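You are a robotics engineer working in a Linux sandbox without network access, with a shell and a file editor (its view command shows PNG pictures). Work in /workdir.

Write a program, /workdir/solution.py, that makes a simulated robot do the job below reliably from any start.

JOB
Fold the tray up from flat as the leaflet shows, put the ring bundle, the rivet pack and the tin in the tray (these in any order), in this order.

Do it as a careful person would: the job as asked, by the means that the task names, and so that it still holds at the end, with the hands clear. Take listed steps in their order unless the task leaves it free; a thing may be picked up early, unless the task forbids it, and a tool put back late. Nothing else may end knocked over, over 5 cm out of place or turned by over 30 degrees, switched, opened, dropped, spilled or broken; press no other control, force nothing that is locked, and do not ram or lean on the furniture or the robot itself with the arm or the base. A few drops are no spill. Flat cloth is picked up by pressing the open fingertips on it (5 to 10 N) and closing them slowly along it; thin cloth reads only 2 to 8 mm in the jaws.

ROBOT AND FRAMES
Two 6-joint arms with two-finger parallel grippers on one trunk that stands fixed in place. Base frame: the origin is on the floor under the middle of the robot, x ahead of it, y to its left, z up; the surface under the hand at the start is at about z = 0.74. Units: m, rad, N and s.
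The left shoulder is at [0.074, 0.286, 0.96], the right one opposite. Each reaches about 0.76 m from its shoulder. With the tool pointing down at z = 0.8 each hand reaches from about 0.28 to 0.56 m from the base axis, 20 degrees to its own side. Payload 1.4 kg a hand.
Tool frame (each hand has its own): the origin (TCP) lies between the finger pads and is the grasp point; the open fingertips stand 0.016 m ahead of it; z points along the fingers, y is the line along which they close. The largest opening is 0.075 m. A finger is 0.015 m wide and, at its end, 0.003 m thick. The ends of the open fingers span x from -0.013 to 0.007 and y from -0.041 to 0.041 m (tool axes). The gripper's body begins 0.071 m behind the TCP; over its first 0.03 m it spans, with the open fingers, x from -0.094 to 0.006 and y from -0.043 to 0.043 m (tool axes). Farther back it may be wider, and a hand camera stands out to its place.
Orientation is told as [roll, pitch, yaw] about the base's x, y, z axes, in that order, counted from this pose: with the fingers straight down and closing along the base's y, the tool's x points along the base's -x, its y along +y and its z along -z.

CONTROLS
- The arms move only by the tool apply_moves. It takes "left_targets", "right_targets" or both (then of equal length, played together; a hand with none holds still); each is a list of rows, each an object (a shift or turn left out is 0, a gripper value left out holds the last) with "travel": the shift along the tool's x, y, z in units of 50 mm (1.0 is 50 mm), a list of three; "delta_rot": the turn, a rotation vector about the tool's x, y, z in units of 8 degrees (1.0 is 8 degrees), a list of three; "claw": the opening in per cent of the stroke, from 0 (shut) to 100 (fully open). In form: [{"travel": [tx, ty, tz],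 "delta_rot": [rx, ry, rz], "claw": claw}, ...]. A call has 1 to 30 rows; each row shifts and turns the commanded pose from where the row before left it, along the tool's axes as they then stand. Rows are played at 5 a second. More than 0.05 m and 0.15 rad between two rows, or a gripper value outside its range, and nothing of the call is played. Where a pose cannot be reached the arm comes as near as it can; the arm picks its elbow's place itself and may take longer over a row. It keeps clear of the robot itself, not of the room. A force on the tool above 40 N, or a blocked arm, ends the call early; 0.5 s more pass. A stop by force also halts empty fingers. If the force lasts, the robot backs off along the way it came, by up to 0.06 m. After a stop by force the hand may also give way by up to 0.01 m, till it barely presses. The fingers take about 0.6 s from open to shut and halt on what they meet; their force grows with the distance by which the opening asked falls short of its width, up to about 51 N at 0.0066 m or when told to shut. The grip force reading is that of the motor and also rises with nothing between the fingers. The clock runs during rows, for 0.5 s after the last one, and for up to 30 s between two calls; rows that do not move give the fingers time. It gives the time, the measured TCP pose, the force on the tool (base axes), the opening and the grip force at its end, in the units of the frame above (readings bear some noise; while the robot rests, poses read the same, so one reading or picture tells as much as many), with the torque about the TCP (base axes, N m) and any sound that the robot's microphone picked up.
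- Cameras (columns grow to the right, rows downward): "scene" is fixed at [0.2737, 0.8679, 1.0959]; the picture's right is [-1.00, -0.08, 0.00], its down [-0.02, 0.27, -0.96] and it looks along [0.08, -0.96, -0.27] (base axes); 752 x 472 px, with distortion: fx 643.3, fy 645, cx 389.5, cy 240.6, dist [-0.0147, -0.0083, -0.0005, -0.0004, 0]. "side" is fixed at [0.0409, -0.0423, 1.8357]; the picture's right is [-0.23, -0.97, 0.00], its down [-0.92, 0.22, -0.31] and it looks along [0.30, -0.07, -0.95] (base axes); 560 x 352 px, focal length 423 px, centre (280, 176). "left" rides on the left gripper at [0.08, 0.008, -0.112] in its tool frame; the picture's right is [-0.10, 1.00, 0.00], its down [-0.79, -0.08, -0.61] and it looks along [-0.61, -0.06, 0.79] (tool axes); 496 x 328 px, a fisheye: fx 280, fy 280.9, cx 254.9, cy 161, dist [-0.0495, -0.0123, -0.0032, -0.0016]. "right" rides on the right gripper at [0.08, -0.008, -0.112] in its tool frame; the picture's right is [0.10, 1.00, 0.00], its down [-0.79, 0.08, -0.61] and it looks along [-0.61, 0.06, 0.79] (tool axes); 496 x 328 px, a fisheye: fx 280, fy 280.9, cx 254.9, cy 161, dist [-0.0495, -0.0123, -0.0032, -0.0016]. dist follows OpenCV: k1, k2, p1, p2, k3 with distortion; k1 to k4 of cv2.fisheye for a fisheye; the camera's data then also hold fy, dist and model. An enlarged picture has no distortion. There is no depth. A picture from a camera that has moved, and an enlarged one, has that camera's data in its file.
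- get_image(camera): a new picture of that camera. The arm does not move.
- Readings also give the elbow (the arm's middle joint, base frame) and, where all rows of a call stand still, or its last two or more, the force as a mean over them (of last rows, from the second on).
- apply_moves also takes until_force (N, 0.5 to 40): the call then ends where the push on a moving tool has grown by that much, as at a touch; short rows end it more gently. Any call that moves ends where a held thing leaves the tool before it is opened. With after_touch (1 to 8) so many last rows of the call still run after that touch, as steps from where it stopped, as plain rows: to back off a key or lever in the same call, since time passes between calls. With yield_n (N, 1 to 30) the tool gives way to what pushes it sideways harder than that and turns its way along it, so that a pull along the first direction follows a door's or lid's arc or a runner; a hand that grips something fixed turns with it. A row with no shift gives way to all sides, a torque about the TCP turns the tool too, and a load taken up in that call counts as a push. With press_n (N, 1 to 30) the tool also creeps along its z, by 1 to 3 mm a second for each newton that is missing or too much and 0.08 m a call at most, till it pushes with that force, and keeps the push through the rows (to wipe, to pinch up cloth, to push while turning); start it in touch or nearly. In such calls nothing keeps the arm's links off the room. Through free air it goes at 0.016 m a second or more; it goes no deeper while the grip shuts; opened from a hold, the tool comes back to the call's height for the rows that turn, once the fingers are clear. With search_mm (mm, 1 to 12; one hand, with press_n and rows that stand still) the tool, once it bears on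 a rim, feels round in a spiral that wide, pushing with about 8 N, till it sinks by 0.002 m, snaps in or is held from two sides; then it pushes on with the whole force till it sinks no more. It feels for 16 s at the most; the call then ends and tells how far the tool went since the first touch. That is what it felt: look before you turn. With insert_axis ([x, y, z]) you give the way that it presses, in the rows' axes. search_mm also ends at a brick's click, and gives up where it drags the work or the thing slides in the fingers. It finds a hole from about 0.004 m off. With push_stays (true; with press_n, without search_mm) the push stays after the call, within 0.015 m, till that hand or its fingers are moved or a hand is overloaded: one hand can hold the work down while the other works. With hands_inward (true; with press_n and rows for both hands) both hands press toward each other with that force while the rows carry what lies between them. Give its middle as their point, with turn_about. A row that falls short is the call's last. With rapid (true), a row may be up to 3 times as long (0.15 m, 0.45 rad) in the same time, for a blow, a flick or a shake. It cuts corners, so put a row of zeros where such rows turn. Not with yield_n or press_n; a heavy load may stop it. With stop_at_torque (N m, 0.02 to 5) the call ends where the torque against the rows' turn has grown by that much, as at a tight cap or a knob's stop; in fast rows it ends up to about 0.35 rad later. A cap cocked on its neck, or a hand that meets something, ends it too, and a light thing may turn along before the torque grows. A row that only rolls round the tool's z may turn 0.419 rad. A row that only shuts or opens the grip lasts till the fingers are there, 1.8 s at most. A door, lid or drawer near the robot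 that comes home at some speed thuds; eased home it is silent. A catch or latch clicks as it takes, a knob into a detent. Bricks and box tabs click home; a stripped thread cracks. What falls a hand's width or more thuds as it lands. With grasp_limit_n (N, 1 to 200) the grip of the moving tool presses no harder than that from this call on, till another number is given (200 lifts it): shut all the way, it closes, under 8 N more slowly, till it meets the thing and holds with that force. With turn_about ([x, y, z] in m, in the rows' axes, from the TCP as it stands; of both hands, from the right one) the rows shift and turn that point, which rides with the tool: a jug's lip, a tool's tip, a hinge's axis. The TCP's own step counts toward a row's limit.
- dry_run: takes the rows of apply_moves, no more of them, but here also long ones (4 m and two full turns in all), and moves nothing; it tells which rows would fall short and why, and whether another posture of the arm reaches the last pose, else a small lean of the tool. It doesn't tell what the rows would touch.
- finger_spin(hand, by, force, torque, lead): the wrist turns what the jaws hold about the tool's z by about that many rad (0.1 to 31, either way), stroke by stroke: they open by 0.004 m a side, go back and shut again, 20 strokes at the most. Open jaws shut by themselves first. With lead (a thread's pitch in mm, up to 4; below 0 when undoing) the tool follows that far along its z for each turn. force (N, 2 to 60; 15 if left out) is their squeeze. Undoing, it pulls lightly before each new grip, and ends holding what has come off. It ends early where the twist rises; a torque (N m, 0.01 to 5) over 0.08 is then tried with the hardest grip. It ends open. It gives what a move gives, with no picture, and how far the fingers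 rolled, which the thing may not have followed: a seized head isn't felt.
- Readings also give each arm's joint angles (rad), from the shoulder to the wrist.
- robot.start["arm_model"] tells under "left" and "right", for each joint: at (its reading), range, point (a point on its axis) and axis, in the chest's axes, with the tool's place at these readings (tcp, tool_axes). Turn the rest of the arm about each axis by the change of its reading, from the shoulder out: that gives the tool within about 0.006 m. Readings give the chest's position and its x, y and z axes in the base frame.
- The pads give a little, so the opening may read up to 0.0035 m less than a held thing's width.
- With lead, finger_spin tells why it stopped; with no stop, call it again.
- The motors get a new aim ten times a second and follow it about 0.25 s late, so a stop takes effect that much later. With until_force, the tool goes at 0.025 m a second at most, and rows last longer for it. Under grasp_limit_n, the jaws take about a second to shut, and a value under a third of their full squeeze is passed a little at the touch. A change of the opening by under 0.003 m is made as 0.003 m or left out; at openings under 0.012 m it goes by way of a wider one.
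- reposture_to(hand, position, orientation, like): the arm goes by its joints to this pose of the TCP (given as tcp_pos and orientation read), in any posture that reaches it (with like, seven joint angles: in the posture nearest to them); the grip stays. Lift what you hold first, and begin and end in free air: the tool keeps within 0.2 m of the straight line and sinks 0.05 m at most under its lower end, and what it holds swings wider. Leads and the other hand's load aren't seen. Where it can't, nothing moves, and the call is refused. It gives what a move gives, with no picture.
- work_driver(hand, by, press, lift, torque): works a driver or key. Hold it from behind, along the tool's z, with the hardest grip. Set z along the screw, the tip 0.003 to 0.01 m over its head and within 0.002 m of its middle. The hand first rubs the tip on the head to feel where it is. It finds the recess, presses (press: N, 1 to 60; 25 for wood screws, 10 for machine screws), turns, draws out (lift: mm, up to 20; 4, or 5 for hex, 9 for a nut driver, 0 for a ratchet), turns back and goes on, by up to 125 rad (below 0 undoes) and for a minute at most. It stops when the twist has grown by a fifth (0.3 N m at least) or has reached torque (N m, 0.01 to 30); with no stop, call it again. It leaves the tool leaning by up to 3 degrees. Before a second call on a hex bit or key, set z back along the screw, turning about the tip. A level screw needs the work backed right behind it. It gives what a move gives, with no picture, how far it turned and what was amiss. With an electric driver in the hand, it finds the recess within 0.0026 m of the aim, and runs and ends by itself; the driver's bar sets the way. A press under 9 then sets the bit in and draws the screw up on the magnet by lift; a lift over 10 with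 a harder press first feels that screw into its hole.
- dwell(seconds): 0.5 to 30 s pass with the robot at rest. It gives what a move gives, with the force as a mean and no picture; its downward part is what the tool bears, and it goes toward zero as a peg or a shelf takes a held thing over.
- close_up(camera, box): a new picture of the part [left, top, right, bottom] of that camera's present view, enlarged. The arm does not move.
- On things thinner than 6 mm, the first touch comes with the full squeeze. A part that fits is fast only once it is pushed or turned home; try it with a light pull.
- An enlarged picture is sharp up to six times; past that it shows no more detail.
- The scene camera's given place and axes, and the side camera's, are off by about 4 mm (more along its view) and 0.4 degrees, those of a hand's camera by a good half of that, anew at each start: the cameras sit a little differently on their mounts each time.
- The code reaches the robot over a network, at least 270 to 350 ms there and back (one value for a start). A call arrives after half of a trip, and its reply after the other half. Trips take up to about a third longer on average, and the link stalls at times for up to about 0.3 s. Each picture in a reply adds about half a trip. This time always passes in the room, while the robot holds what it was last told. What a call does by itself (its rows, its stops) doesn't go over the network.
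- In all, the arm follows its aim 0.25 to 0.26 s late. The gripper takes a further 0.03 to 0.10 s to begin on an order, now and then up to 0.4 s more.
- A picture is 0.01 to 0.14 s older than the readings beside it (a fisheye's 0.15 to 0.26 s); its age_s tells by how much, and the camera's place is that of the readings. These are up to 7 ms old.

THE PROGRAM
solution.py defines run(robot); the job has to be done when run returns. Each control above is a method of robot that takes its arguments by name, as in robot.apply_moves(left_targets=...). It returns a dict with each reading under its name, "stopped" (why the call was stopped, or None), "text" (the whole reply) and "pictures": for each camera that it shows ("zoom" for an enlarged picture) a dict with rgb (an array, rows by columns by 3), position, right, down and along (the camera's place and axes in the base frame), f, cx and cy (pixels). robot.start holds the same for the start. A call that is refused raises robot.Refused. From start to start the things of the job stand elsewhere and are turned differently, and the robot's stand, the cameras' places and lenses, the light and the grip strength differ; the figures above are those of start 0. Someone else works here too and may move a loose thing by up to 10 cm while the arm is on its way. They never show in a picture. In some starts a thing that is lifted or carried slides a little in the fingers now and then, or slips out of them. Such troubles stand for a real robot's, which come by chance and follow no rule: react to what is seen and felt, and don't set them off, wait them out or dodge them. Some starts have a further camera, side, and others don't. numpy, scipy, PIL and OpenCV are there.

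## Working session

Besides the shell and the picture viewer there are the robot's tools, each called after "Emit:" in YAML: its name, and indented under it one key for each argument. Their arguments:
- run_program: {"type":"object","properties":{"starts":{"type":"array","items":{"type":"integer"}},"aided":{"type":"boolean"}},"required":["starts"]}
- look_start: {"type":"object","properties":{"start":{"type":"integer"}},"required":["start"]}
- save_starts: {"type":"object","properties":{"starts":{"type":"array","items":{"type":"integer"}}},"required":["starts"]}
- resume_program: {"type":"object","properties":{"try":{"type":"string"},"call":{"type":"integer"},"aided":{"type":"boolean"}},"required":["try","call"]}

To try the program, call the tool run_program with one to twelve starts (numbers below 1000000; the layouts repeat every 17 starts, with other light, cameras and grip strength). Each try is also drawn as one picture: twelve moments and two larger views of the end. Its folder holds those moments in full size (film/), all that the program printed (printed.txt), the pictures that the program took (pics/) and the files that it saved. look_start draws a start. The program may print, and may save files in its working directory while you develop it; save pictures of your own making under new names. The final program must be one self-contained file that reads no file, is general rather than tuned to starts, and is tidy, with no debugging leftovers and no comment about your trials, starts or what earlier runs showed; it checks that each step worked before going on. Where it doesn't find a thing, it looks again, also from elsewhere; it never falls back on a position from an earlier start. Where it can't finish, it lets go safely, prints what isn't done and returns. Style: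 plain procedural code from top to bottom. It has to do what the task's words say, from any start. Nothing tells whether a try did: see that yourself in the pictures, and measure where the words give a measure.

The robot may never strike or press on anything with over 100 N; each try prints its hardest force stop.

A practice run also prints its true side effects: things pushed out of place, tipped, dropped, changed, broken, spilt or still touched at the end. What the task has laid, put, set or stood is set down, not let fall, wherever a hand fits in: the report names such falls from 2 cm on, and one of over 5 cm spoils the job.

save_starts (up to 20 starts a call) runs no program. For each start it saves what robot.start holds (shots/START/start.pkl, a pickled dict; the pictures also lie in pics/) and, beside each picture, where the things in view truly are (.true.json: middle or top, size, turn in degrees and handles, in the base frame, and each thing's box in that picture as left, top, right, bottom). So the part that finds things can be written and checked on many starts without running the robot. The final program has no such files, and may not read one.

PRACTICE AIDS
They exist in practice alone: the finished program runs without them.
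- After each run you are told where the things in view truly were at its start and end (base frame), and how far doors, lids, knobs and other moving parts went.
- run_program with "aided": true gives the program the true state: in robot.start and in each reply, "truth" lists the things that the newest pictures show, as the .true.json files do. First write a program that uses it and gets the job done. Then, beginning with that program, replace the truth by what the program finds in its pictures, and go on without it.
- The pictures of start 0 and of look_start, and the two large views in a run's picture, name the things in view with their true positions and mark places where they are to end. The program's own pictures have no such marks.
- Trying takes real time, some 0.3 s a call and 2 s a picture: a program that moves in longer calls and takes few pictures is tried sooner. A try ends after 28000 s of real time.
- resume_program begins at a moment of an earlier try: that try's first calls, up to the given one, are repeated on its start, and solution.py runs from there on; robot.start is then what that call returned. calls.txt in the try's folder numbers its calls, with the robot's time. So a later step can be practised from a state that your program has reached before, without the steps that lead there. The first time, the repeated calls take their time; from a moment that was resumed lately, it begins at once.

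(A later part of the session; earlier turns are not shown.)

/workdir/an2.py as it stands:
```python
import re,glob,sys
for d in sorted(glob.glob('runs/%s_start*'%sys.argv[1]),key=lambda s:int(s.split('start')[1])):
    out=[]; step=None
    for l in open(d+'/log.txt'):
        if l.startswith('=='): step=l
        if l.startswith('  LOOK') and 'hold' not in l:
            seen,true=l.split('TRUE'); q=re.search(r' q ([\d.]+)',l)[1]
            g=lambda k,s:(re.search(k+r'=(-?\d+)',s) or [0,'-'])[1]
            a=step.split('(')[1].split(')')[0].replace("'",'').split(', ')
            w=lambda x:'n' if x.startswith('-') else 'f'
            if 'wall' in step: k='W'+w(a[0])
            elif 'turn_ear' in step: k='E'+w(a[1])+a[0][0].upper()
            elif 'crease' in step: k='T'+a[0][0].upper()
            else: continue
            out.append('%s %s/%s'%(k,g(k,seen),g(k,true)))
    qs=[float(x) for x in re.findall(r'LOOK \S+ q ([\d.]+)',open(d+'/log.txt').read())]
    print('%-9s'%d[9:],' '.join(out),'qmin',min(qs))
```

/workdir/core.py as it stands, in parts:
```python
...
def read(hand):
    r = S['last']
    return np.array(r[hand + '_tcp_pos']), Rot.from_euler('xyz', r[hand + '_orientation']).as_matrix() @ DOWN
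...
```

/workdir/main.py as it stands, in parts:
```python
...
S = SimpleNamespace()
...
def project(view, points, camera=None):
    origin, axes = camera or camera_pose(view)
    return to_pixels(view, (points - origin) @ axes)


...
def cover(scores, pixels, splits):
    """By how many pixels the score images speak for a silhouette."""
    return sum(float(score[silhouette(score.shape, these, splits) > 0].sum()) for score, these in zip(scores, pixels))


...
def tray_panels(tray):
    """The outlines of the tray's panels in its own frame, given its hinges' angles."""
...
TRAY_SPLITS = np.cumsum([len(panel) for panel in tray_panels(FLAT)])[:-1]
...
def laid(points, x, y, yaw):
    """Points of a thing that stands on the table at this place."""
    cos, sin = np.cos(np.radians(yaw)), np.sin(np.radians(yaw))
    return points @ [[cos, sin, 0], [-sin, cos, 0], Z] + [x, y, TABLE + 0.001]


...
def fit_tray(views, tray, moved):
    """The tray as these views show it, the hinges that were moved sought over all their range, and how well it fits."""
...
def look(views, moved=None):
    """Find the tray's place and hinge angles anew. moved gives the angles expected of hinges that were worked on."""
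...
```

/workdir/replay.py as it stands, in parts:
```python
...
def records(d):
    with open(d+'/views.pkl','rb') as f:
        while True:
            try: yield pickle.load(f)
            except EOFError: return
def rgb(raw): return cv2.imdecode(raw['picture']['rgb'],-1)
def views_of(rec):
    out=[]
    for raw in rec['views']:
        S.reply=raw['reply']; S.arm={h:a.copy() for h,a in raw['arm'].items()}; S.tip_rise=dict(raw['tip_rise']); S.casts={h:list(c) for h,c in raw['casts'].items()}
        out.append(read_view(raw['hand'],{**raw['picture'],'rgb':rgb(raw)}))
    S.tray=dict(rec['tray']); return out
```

```bash
cd /workdir; python3 an2.py 061; grep -n '!!\|STOP' runs/061_start254/log.txt | cut -c1-250; grep -n '^==' runs/061_start244/log.txt
```

```text
start201  Wn 61/61 Wf 62/64 Wn 82/82 Wf 85/86 EfR 89/89 EnR 62/64 EfL 89/91 EnL 62/65 TL 69/66 EnL 89/90 TR 66/63 EnR 89/90 qmin 0.77
start203  Wn 64/64 Wf 63/- Wn 84/84 Wf 81/- EfR 89/92 EnR 62/63 EfL 89/90 EnL 62/63 TL 70/65 EnL 89/90 TR 65/66 EnR 89/90 qmin 0.76
start205  Wn 63/62 Wf 63/- Wn 84/87 Wf 83/- EfR 89/92 EnR 62/67 EfL 89/90 EnL 62/65 TL 69/65 EnL 89/92 TR 70/70 EnR 89/90 qmin 0.49
start210  Wn 62/61 Wf 64/- Wn 61/- Wn 84/85 Wf 81/- EfR 89/90 EnR 62/66 EfL 89/91 EnL 62/67 TL 56/16 EnL 89/67 qmin 0.55
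start214  Wn 62/62 Wf 63/- Wn 84/84 Wf 84/- EfR 89/92 EnR 62/66 EfL 89/89 EnL 62/65 TL 67/65 EnL 89/91 TR 66/68 EnR 89/89 qmin 0.77
start228  Wn 63/62 Wf 62/63 Wn 83/83 Wf 83/84 EfR 89/91 EnR 62/64 EfL 89/91 EnL 62/66 TL 65/63 EnL 89/91 TR 41/68 EnR 89/90 qmin 0.79
start235  Wn 65/64 Wf 63/- Wn 84/86 Wf 84/- EfR 89/88 EnR 62/64 EfL 89/90 EnL 62/66 TL 71/67 EnL 89/91 TR 66/64 EnR 89/- qmin 0.79
start239  Wn 60/60 Wf 62/- Wn 83/84 Wf 83/- EfR 89/91 EnR 62/64 EfL 89/91 EnL 62/63 TL 69/65 EnL 89/88 TR 65/66 EnR 89/90 qmin 0.76
start241  Wn 62/62 Wf 62/63 Wn 84/84 Wf 85/86 EfR 89/91 EnR 62/65 EfL 89/90 EnL 62/66 TL 68/65 EnL 89/90 TR 63/64 EnR 89/90 qmin 0.79
start244  Wn 63/62 Wf 61/61 Wn 85/87 Wf 83/84 EfR 89/91 EnR 62/65 EfL 89/90 EnL 62/65 TL 61/19 EnL 89/65 qmin 0.54
start248  Wn 64/64 Wf 62/63 Wn 84/- Wf 84/84 EfR 89/92 EnR 62/65 EfL 89/92 EnL 62/65 TL 65/58 EnL 89/90 TR 66/67 EnR 89/89 qmin 0.79
start254  Wn 64/63 Wf 63/- Wn 84/84 Wf 84/- EfR 89/91 EnR 62/68 EfL 89/90 EnL 62/62 TL 63/62 EnL 89/88 TR 64/66 EnR 89/90 qmin 0.79
104: 266 #117 raise_wall:1139  r[69 -78 9] F[-0 -0 0] w6 e0 Wn=62 Wf=82 @396 3 -1.0  STOP stopped in row 4 (right hand): the held thing left the tool; the commanded pose is now the measured one
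105: 269 #118 raise_wall:1139  r[68 -78 9] F[1 -0 0] w6 e0 Wn=62 Wf=84 @397 4 -1.0  STOP stopped in row 2 (right hand): the held thing left the tool; the commanded pose is now the measured one
251:!! NOT YET close_end
273: 626 #280 seat_tabs:1304   l[6 96 24] F[0 -0 -0] w6 e0 Wn=90 Wf=85 EnL=90 EnR=68 EfL=90 EfR=91 OL=90 TL=77 IL=103 @404 -2 -1.0  STOP stopped in row 2 (left hand): the held thing left the tool; the commanded pose is now the measured one
1:== survey ()  clock 0 call 0
11:== clear_away ('ring bundle',)  clock 18 call 15
12:== clear_away ('rivet pack',)  clock 18 call 15
23:== clear_away ('tin',)  clock 44 call 25
35:== bring_blank_home ()  clock 66 call 36
59:== raise_wall (-1,)  clock 142 call 73
84:== raise_wall (1,)  clock 210 call 98
108:== set_wall (-1, 68, 3)  clock 274 call 122
119:== set_wall (1, 79, 30)  clock 300 call 134
130:== turn_ear ('right', 1, 165)  clock 354 call 146
143:== turn_ear ('right', -1, 115)  clock 379 call 158
158:== turn_ear ('left', 1, 165)  clock 405 call 172
173:== turn_ear ('left', -1, 115)  clock 433 call 186
187:== crease_top ('left',)  clock 457 call 199
196:== turn_ear ('left', -1, 165)  clock 480 call 207
203:== close_end ('left',)  clock 494 call 213
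243:== close_end ('left',)  clock 581 call 251
282:== close_end ('left',)  clock 673 call 288
321:== close_end ('left',)  clock 765 call 325
```

```bash
cd /workdir; for s in 210 244 248 201 254; do echo "--- $s"; grep -A8 '^== crease_top' runs/061_start$s/log.txt | cut -c1-230 | sed 's/EnR=[0-9]* //; s/EfL=[0-9]* //; s/EfR=[0-9]* //'; done; ls -d runs/*start6 runs/*start210 runs/*start244 runs/*start227 2>/dev/null
```

```text
--- 210
== crease_top ('left',)  clock 444 call 208
 450 #209 crease_top:1258  l[0 238 89] F[-3 -1 1] w0 e2 Wn=84 Wf=83 EnL=67 @394 -11 -4.0  
 452 #210 crease_top:1259  r[-65 -68 11] F[2 2 -2] w1 e2 | l[1 234 39] F[-2 0 1] w0 e2 Wn=85 EnL=67 OR=6 @393 -11 -3.0  
 454 #211 crease_top:1260  l[1 192 4] F[-1 2 0] w0 e4 Wn=85 EnL=67 OR=6 @393 -12 -3.0  
 455 #212 crease_top:1261  r[-67 -71 8] F[-1 -3 7] w1 e14 | l[1 178 18] F[2 3 -4] w0 e7 Wn=86 EnL=67 OL=14 TL=10 IL=9 @393 -16 -4.0  
 458 #213 crease_top:1262  l[9 137 23] F[2 9 0] w0 e32 Wn=85 EnL=68 OL=18 TL=39 IL=9 @396 -25 -6.0  
 460 #214 crease_top:1263  l[1 211 94] F[7 2 -3] w0 e6 Wn=85 Wf=83 EnL=67 OL=4 TL=16 @395 -25 -5.0  
 466 #215 park:285         l[-12 189 137] F[2 -1 1] w0 e3 Wn=85 Wf=83 EnL=67 OL=4 TL=16 @395 -25 -5.0  
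  LOOK crease_top:1265 q 0.55 0.86 392 34 -3.7 Wn=101 Wf=81 EnL=62 OL=12 TL=56 TR=-2  TRUE 395 -25 -5.0 Wn=85 Wf=83 EnL=67 EnR=66 EfR=90 OL=4 TL=16
--- 244
== crease_top ('left',)  clock 457 call 199
 464 #200 crease_top:1258  l[1 242 89] F[-2 -1 0] w0 e2 Wn=85 Wf=85 EnL=65 @393 -15 -1.0  
 466 #201 crease_top:1259  r[-66 -69 14] F[1 1 1] w1 e4 | l[1 238 40] F[-3 -0 2] w0 e3 Wn=85 Wf=85 EnL=65 OR=5 @393 -15 -1.0  
 468 #202 crease_top:1260  l[1 193 5] F[2 1 -1] w0 e4 Wn=85 EnL=65 OR=5 @393 -15 -1.0  
 469 #203 crease_top:1261  r[-68 -70 11] F[-3 -4 7] w1 e18 | l[2 179 21] F[1 2 -2] w0 e6 Wn=86 EnL=65 OL=13 TL=11 IL=10 @394 -18 -1.0  
 472 #204 crease_top:1262  l[10 138 22] F[0 9 1] w0 e33 Wn=86 EnL=65 OL=13 TL=44 IL=9 @395 -29 -4.0  
 474 #205 crease_top:1263  l[-0 212 95] F[4 2 -3] w0 e5 Wn=86 Wf=85 EnL=65 TL=19 IL=2 @394 -28 -3.0  
 480 #206 park:285         l[-3 191 136] F[1 -1 0] w0 e4 Wn=86 Wf=85 EnL=65 TL=19 IL=2 @394 -28 -3.0  
  LOOK crease_top:1265 q 0.56 0.88 390 33 -2.1 Wn=103 Wf=101 EnL=62 OL=7 TL=61 TR=-2  TRUE 394 -27 -3.0 Wn=86 Wf=85 EnL=65 EnR=65 EfR=90 TL=19 IL=2
--- 248
== crease_top ('left',)  clock 404 call 181
 411 #182 crease_top:1258  l[4 238 88] F[-0 -1 0] w0 e3 Wn=85 Wf=85 EnL=65 @389 13 2.0  
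 413 #183 crease_top:1259  r[-73 -70 12] F[4 3 1] w1 e1 | l[5 235 39] F[-0 0 1] w0 e3 Wn=86 Wf=85 EnL=65 @384 11 1.0  
 415 #184 crease_top:1260  l[6 193 4] F[3 3 -1] w0 e6 Wn=87 EnL=65 OL=3 @385 4 1.0  
 416 #185 crease_top:1261  r[-79 -79 8] F[-0 -4 8] w1 e12 | l[7 180 20] F[2 4 -1] w0 e9 Wn=89 EnL=65 OL=6 TL=12 IL=12 @382 -1 -1.0  
 419 #186 crease_top:1262  l[4 112 33] F[-1 2 1] w0 e5 Wn=89 EnL=76 OL=9 TL=115 IL=15 @382 -1 -1.0  
 422 #187 crease_top:1263  l[2 208 95] F[0 -1 -1] w0 e5 Wn=89 Wf=85 EnL=65 TL=58 IL=6 @382 1 0.0  
 428 #188 park:285         l[-4 188 136] F[6 -2 0] w0 e5 Wn=89 Wf=85 EnL=65 TL=58 IL=6 @382 2 0.0  
  LOOK crease_top:1265 q 0.98 382 -10 -2.1 Wn=88 Wf=85 EnL=62 TL=65  TRUE 382 2 0.0 Wn=89 Wf=85 EnL=65 EnR=65 EfL=92 EfR=92 TL=58 IL=6
--
== crease_top ('right',)  clock 492 call 217
 494 #218 let_go:1187      r[-69 -64 8] F[2 1 0] w50 e3 Wn=91 Wf=87 EnL=90 OL=90 TL=88 IL=92 @392 6 1.0  
 495 #219 let_go:1188      r[-67 -62 88] F[2 1 -2] w50 e1 Wn=91 EnL=90 OL=90 TL=88 IL=92 @392 6 1.0  
 498 #220 park:285         r[3 -179 140] F[-2 -0 -1] w0 e3 Wn=91 EnL=90 OL=90 TL=88 IL=92 @392 6 1.0  
 500 #221 hold:1201        l[-67 65 86] F[0 -0 -0] w55 e4 Wn=91 EnL=90 OL=90 TL=88 IL=92 @392 6 1.0  
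 502 #222 hold:1202        l[-65 65 7] F[1 -1 1] w55 e4 Wn=91 Wf=87 EnL=90 OL=90 TL=88 IL=92 @392 6 1.0  
 504 #223 hold:1203        l[-64 65 7] F[-1 -0 0] w1 e4 Wn=90 Wf=87 EnL=90 OL=90 TL=88 IL=92 @388 5 1.0  
 505 #224 hold:1208        l[-65 65 7] F[-0 1 6] w1 e13 Wn=90 Wf=87 EnL=90 OL=90 TL=88 IL=92 @388 5 1.0  
  LOOK hold:1209 q 0.91 386 -7 -0.0 Wn=86 Wf=88 EnL=89 OL=90 TL=90 IL=90  TRUE 388 5 1.0 Wn=90 Wf=87 EnL=90 EnR=65 EfL=90 EfR=92 OL=90 TL=88 IL=92
--- 201
== crease_top ('left',)  clock 398 call 183
 405 #184 crease_top:1258  l[1 242 89] F[-1 0 0] w0 e2 Wn=85 Wf=86 EnL=65 @384 -1 2.0  
 407 #185 crease_top:1259  r[-65 -71 14] F[0 -0 -1] w1 e2 | l[3 240 39] F[-4 -3 2] w0 e5 Wn=86 Wf=86 EnL=65 OR=5 @384 -2 2.0  
 409 #186 crease_top:1260  l[1 193 4] F[4 1 -2] w0 e5 Wn=86 EnL=65 OR=5 @384 -2 2.0  
 410 #187 crease_top:1261  r[-66 -72 10] F[-3 -6 8] w1 e16 | l[3 179 20] F[2 2 -1] w0 e6 Wn=86 EnL=65 OL=12 TL=12 IL=12 @385 -5 1.0  
 413 #188 crease_top:1262  l[4 115 32] F[1 1 2] w0 e8 Wn=86 EnL=83 OL=6 TL=130 IL=11 @385 -5 1.0  
 415 #189 crease_top:1263  l[2 212 96] F[-0 0 -1] w0 e4 Wn=86 Wf=86 EnL=65 TL=66 IL=3 @385 -5 1.0  
 421 #190 park:285         l[6 191 137] F[2 -1 0] w0 e3 Wn=86 Wf=86 EnL=65 TL=66 IL=3 @385 -5 1.0  
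  LOOK crease_top:1265 q 0.99 389 -3 1.8 Wn=86 Wf=86 EnL=62 TL=69  TRUE 385 -5 1.0 Wn=86 Wf=86 EnL=65 EnR=64 EfL=91 EfR=89 TL=66 IL=3
--
== crease_top ('right',)  clock 488 call 219
 490 #220 let_go:1187      r[-68 -67 8] F[1 1 -0] w50 e2 Wn=89 Wf=87 OL=90 TL=89 IL=92 @385 -6 1.0  
 491 #221 let_go:1188      r[-68 -68 87] F[-0 0 -2] w50 e3 Wn=89 EnL=90 OL=90 TL=89 IL=92 @385 -6 1.0  
 493 #222 park:285         r[-9 -185 142] F[-1 -1 -0] w0 e2 Wn=89 EnL=90 OL=90 TL=89 IL=92 @385 -6 1.0  
 496 #223 hold:1201        l[-65 70 87] F[2 -2 -1] w55 e3 Wn=89 EnL=90 OL=90 TL=89 IL=92 @385 -6 1.0  
 498 #224 hold:1202        l[-66 69 9] F[-0 -1 0] w55 e2 Wn=89 Wf=87 EnL=90 OL=90 TL=89 IL=92 @385 -6 1.0  
 500 #225 hold:1203        l[-65 68 9] F[0 0 1] w1 e2 Wn=89 Wf=87 EnL=90 OL=90 TL=89 IL=92 @387 -6 2.0  
 501 #226 hold:1208        l[-65 68 8] F[-0 -0 4] w1 e13 Wn=89 Wf=87 EnL=90 OL=90 TL=89 IL=92 @387 -6 2.0  
  LOOK hold:1209 q 0.94 390 -6 2.6 Wn=87 Wf=87 EnL=89 OL=90 TL=90 IL=90  TRUE 387 -6 2.0 Wn=89 Wf=87 EnL=90 EnR=64 EfL=90 EfR=89 OL=90 TL=89 IL=92
--- 254
== crease_top ('left',)  clock 465 call 208
 472 #209 crease_top:1258  l[4 243 94] F[-2 -1 0] w0 e5 Wn=85 Wf=85 EnL=62 @402 1 -1.0  
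 473 #210 crease_top:1259  r[-66 -72 11] F[0 0 1] w1 e2 | l[5 238 44] F[2 2 -2] w0 e6 Wn=86 Wf=85 EnL=62 OR=5 @403 1 -1.0  
 475 #211 crease_top:1260  l[4 193 10] F[5 5 -3] w0 e4 Wn=86 EnL=62 OR=5 @403 0 -1.0  
 476 #212 crease_top:1261  r[-68 -73 7] F[-5 -6 9] w1 e17 | l[5 180 25] F[2 2 -2] w0 e6 Wn=86 EnL=62 OL=10 TL=14 IL=13 @403 -3 -1.0  
 479 #213 crease_top:1262  l[6 116 37] F[0 2 1] w0 e9 Wn=86 EnL=80 OL=8 TL=123 IL=10 @403 -3 -1.0  
 482 #214 crease_top:1263  l[2 212 100] F[-0 -0 -2] w0 e2 Wn=86 Wf=85 EnL=62 TL=62 IL=3 @403 -3 -1.0  
 487 #215 park:285         l[-8 186 140] F[4 -1 -1] w0 e3 Wn=86 Wf=85 EnL=62 TL=62 IL=3 @403 -3 -1.0  
  LOOK crease_top:1265 q 1.00 392 3 -1.5 Wn=86 Wf=85 EnL=62 TL=63  TRUE 403 -3 -1.0 Wn=86 Wf=85 EnL=62 EnR=68 EfL=90 EfR=91 TL=62 IL=3
--
== crease_top ('right',)  clock 645 call 291
 647 #292 let_go:1187      r[-50 -54 26] F[-1 -0 0] w50 e28 Wn=89 Wf=87 EnL=90 OL=90 TL=89 IL=91 @404 -3 -1.0  
 648 #293 let_go:1188      r[-58 -59 103] F[0 -1 -3] w50 e20 Wn=89 Wf=87 EnL=90 OL=90 TL=89 IL=91 @404 -3 -1.0  
 651 #294 park:285         r[4 -188 154] F[0 0 -1] w0 e18 Wn=89 EnL=90 OL=90 TL=89 IL=91 @404 -3 -1.0  
 652 #295 park:285         r[-6 -194 142] F[-2 -1 -1] w0 e3 Wn=89 EnL=90 OL=90 TL=89 IL=91 @404 -3 -1.0  
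 654 #296 hold:1201        l[-71 72 87] F[1 -1 -1] w55 e5 Wn=89 EnL=90 OL=90 TL=89 IL=91 @404 -3 -1.0  
 656 #297 hold:1202        l[-66 67 12] F[0 0 0] w55 e4 Wn=89 Wf=87 EnL=90 OL=90 TL=89 IL=91 @404 -3 -1.0  
 658 #298 hold:1203        l[-67 67 11] F[0 -0 1] w1 e3 Wn=89 Wf=87 EnL=90 OL=90 TL=89 IL=91 @403 -3 -1.0  
 659 #299 hold:1208        l[-68 67 10] F[-1 -0 4] w1 e15 Wn=89 Wf=87 EnL=90 OL=90 TL=89 IL=91 @402 -3 -1.0  
runs/053_start6
runs/061_start210
runs/061_start244
```

```bash
cd /workdir; ls runs/061_start210/pics | tr '\n' ' '; ls runs/061_start210/film; cat replay.py
```

```text
000_left.json 000_left.png 000_right.json 000_right.png 000_scene.json 000_scene.png 000_side.json 000_side.png 002_left.json 002_left.png 003_right.json 003_right.png 006_left.json 006_left.png 007_right.json 007_right.png 009_left.json 009_left.png 010_right.json 010_right.png 013_left.json 013_left.png 014_right.json 014_right.png 016_left.json 016_left.png 017_right.json 017_right.png 021_right.json 021_right.png 030_right.json 030_right.png 033_right.json 033_right.png 042_right.json 042_right.png 045_left.json 045_left.png 046_right.json 046_right.png 054_left.json 054_left.png 055_right.json 055_right.png 065_left.json 065_left.png 066_right.json 066_right.png 069_left.json 069_left.png 070_right.json 070_right.png 072_left.json 072_left.png 073_right.json 073_right.png 076_left.json 076_left.png 077_right.json 077_right.png 079_left.json 079_left.png 080_right.json 080_right.png 083_left.json 083_left.png 084_right.json 084_right.png 086_left.json 086_left.png 087_right.json 087_right.png 118_left.json 118_left.png 119_right.json 119_right.png 148_left.json 148_left.png 149_right.json 149_right.png 156_left.json 156_left.png 160_left.json 160_left.png 161_right.json 161_right.png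 174_left.json 174_left.png 175_right.json 175_right.png 188_left.json 188_left.png 189_right.json 189_right.png 195_right.json 195_right.png 202_right.json 202_right.png 210_right.json 210_right.png 216_right.json 216_right.png 225_left.json 225_left.png 231_left.json 231_left.png 239_left.json 239_left.png 246_left.json 246_left.png 254_left.json 254_left.png 262_left.json 262_left.png 302_left.json 302_left.png 341_left.json 341_left.png 381_left.json 381_left.png 422_left.json 422_left.png 00_0s.png
01_32s.png
02_72s.png
03_98s.png
04_129s.png
05_194s.png
06_243s.png
07_359s.png
08_444s.png
09_549s.png
10_754s.png
11_823s.png
exec(open('main.py').read())
import pickle,glob,sys,time
np.set_printoptions(precision=3,suppress=True,linewidth=200); S.chest=np.array([0,0,.96])
def records(d):
    with open(d+'/views.pkl','rb') as f:
        while True:
            try: yield pickle.load(f)
            except EOFError: return
def rgb(raw): return cv2.imdecode(raw['picture']['rgb'],-1)
def views_of(rec):
    out=[]
    for raw in rec['views']:
        S.reply=raw['reply']; S.arm={h:a.copy() for h,a in raw['arm'].items()}; S.tip_rise=dict(raw['tip_rise']); S.casts={h:list(c) for h,c in raw['casts'].items()}
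        out.append(read_view(raw['hand'],{**raw['picture'],'rgb':rgb(raw)}))
    S.tray=dict(rec['tray']); return out
```

```bash
cd /workdir
cat > t14.py <<'E'
exec(open('replay.py').read())
def overlay(rec, views, trays, name):
    ims=[]
    for v,raw in zip(views,rec['views']):
        for tray in trays:
            im=cv2.resize(rgb(raw)[...,::-1].copy(),None,fx=1.5,fy=1.5)
            px=project(v,laid(np.vstack(tray_panels(tray)),tray['x'],tray['y'],tray['yaw']))*1.5
            for p in np.split(px,TRAY_SPLITS): cv2.polylines(im,[p.astype(np.int32)],True,(255,0,0),1)
            ims.append(im)
        ims.append(cv2.resize(cv2.cvtColor(((v.card+1)*127).astype(np.uint8),cv2.COLOR_GRAY2BGR),None,fx=1.5,fy=1.5))
    cv2.imwrite(name,np.vstack([np.hstack(ims[i:i+2]) for i in range(0,len(ims),2)]))
if __name__=='__main__':
  for rec in records('runs/061_start210'):
    if rec['kind']=='look' and rec['moved'] and ('top','left') in rec['moved'] and len(rec['moved'])==2:
        views=views_of(rec)
        exp={**S.tray,**rec['moved']}
        t1,q=fit_tray(views,exp,list(rec['moved'])); print(q,t1)
        look(views,rec['moved']); t2=S.tray
        t3={**rec['tray'],**rec['tangles']}; t3['y']-=0.014; t3['yaw']-=1
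        t3,q=fit_tray(views,t3,[]); print(q,t3)
        for t in (t1,t2,t3):
            print(cover([v.card for v in views],[project(v,laid(np.vstack(tray_panels(t)),t['x'],t['y'],t['yaw'])) for v in views],TRAY_SPLITS))
        overlay(rec,views,[t1,t2,t3],'pics/m.png')
E
python3 t14.py
```

```text
0.5522388059701493 {('wall', -1): np.float64(84.95144696445033), ('wall', 1): np.float64(83.87940615384585), ('ear', -1, 'left'): np.float64(62.1), ('ear', -1, 'right'): np.float64(62.1), ('ear', 1, 'left'): np.float64(89.10000000000001), ('ear', 1, 'right'): np.float64(89.10000000000001), ('outer', 'left'): np.float64(9.83264746525595), ('top', 'left'): np.float64(54.56838689926973), ('inner', 'left'): 0.0, ('outer', 'right'): np.float64(0.38478712064562914), ('top', 'right'): np.float64(-2.4265282710107248), ('inner', 'right'): 0.0, 'x': np.float64(0.39466828214468835), 'y': np.float64(0.028120618398821816), 'yaw': np.float64(-3.065799125222395)}
1.0 {('wall', -1): np.float64(85.63410542843356), ('wall', 1): np.float64(82.72506064885245), ('ear', -1, 'left'): np.float64(67.3), ('ear', -1, 'right'): np.float64(66.1), ('ear', 1, 'left'): np.float64(89.10000000000001), ('ear', 1, 'right'): np.float64(90.0), ('outer', 'left'): np.float64(4.495574003493768), ('top', 'left'): np.float64(15.340607048771808), ('inner', 'left'): 1.6, ('outer', 'right'): np.float64(0.9), ('top', 'right'): np.float64(0.1), ('inner', 'right'): -0.0, 'x': np.float64(0.39078521702154695), 'y': np.float64(-0.012746579145538995), 'yaw': np.float64(-3.4020706190973327)}
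10929.4697265625
11191.85546875
12067.7998046875
```

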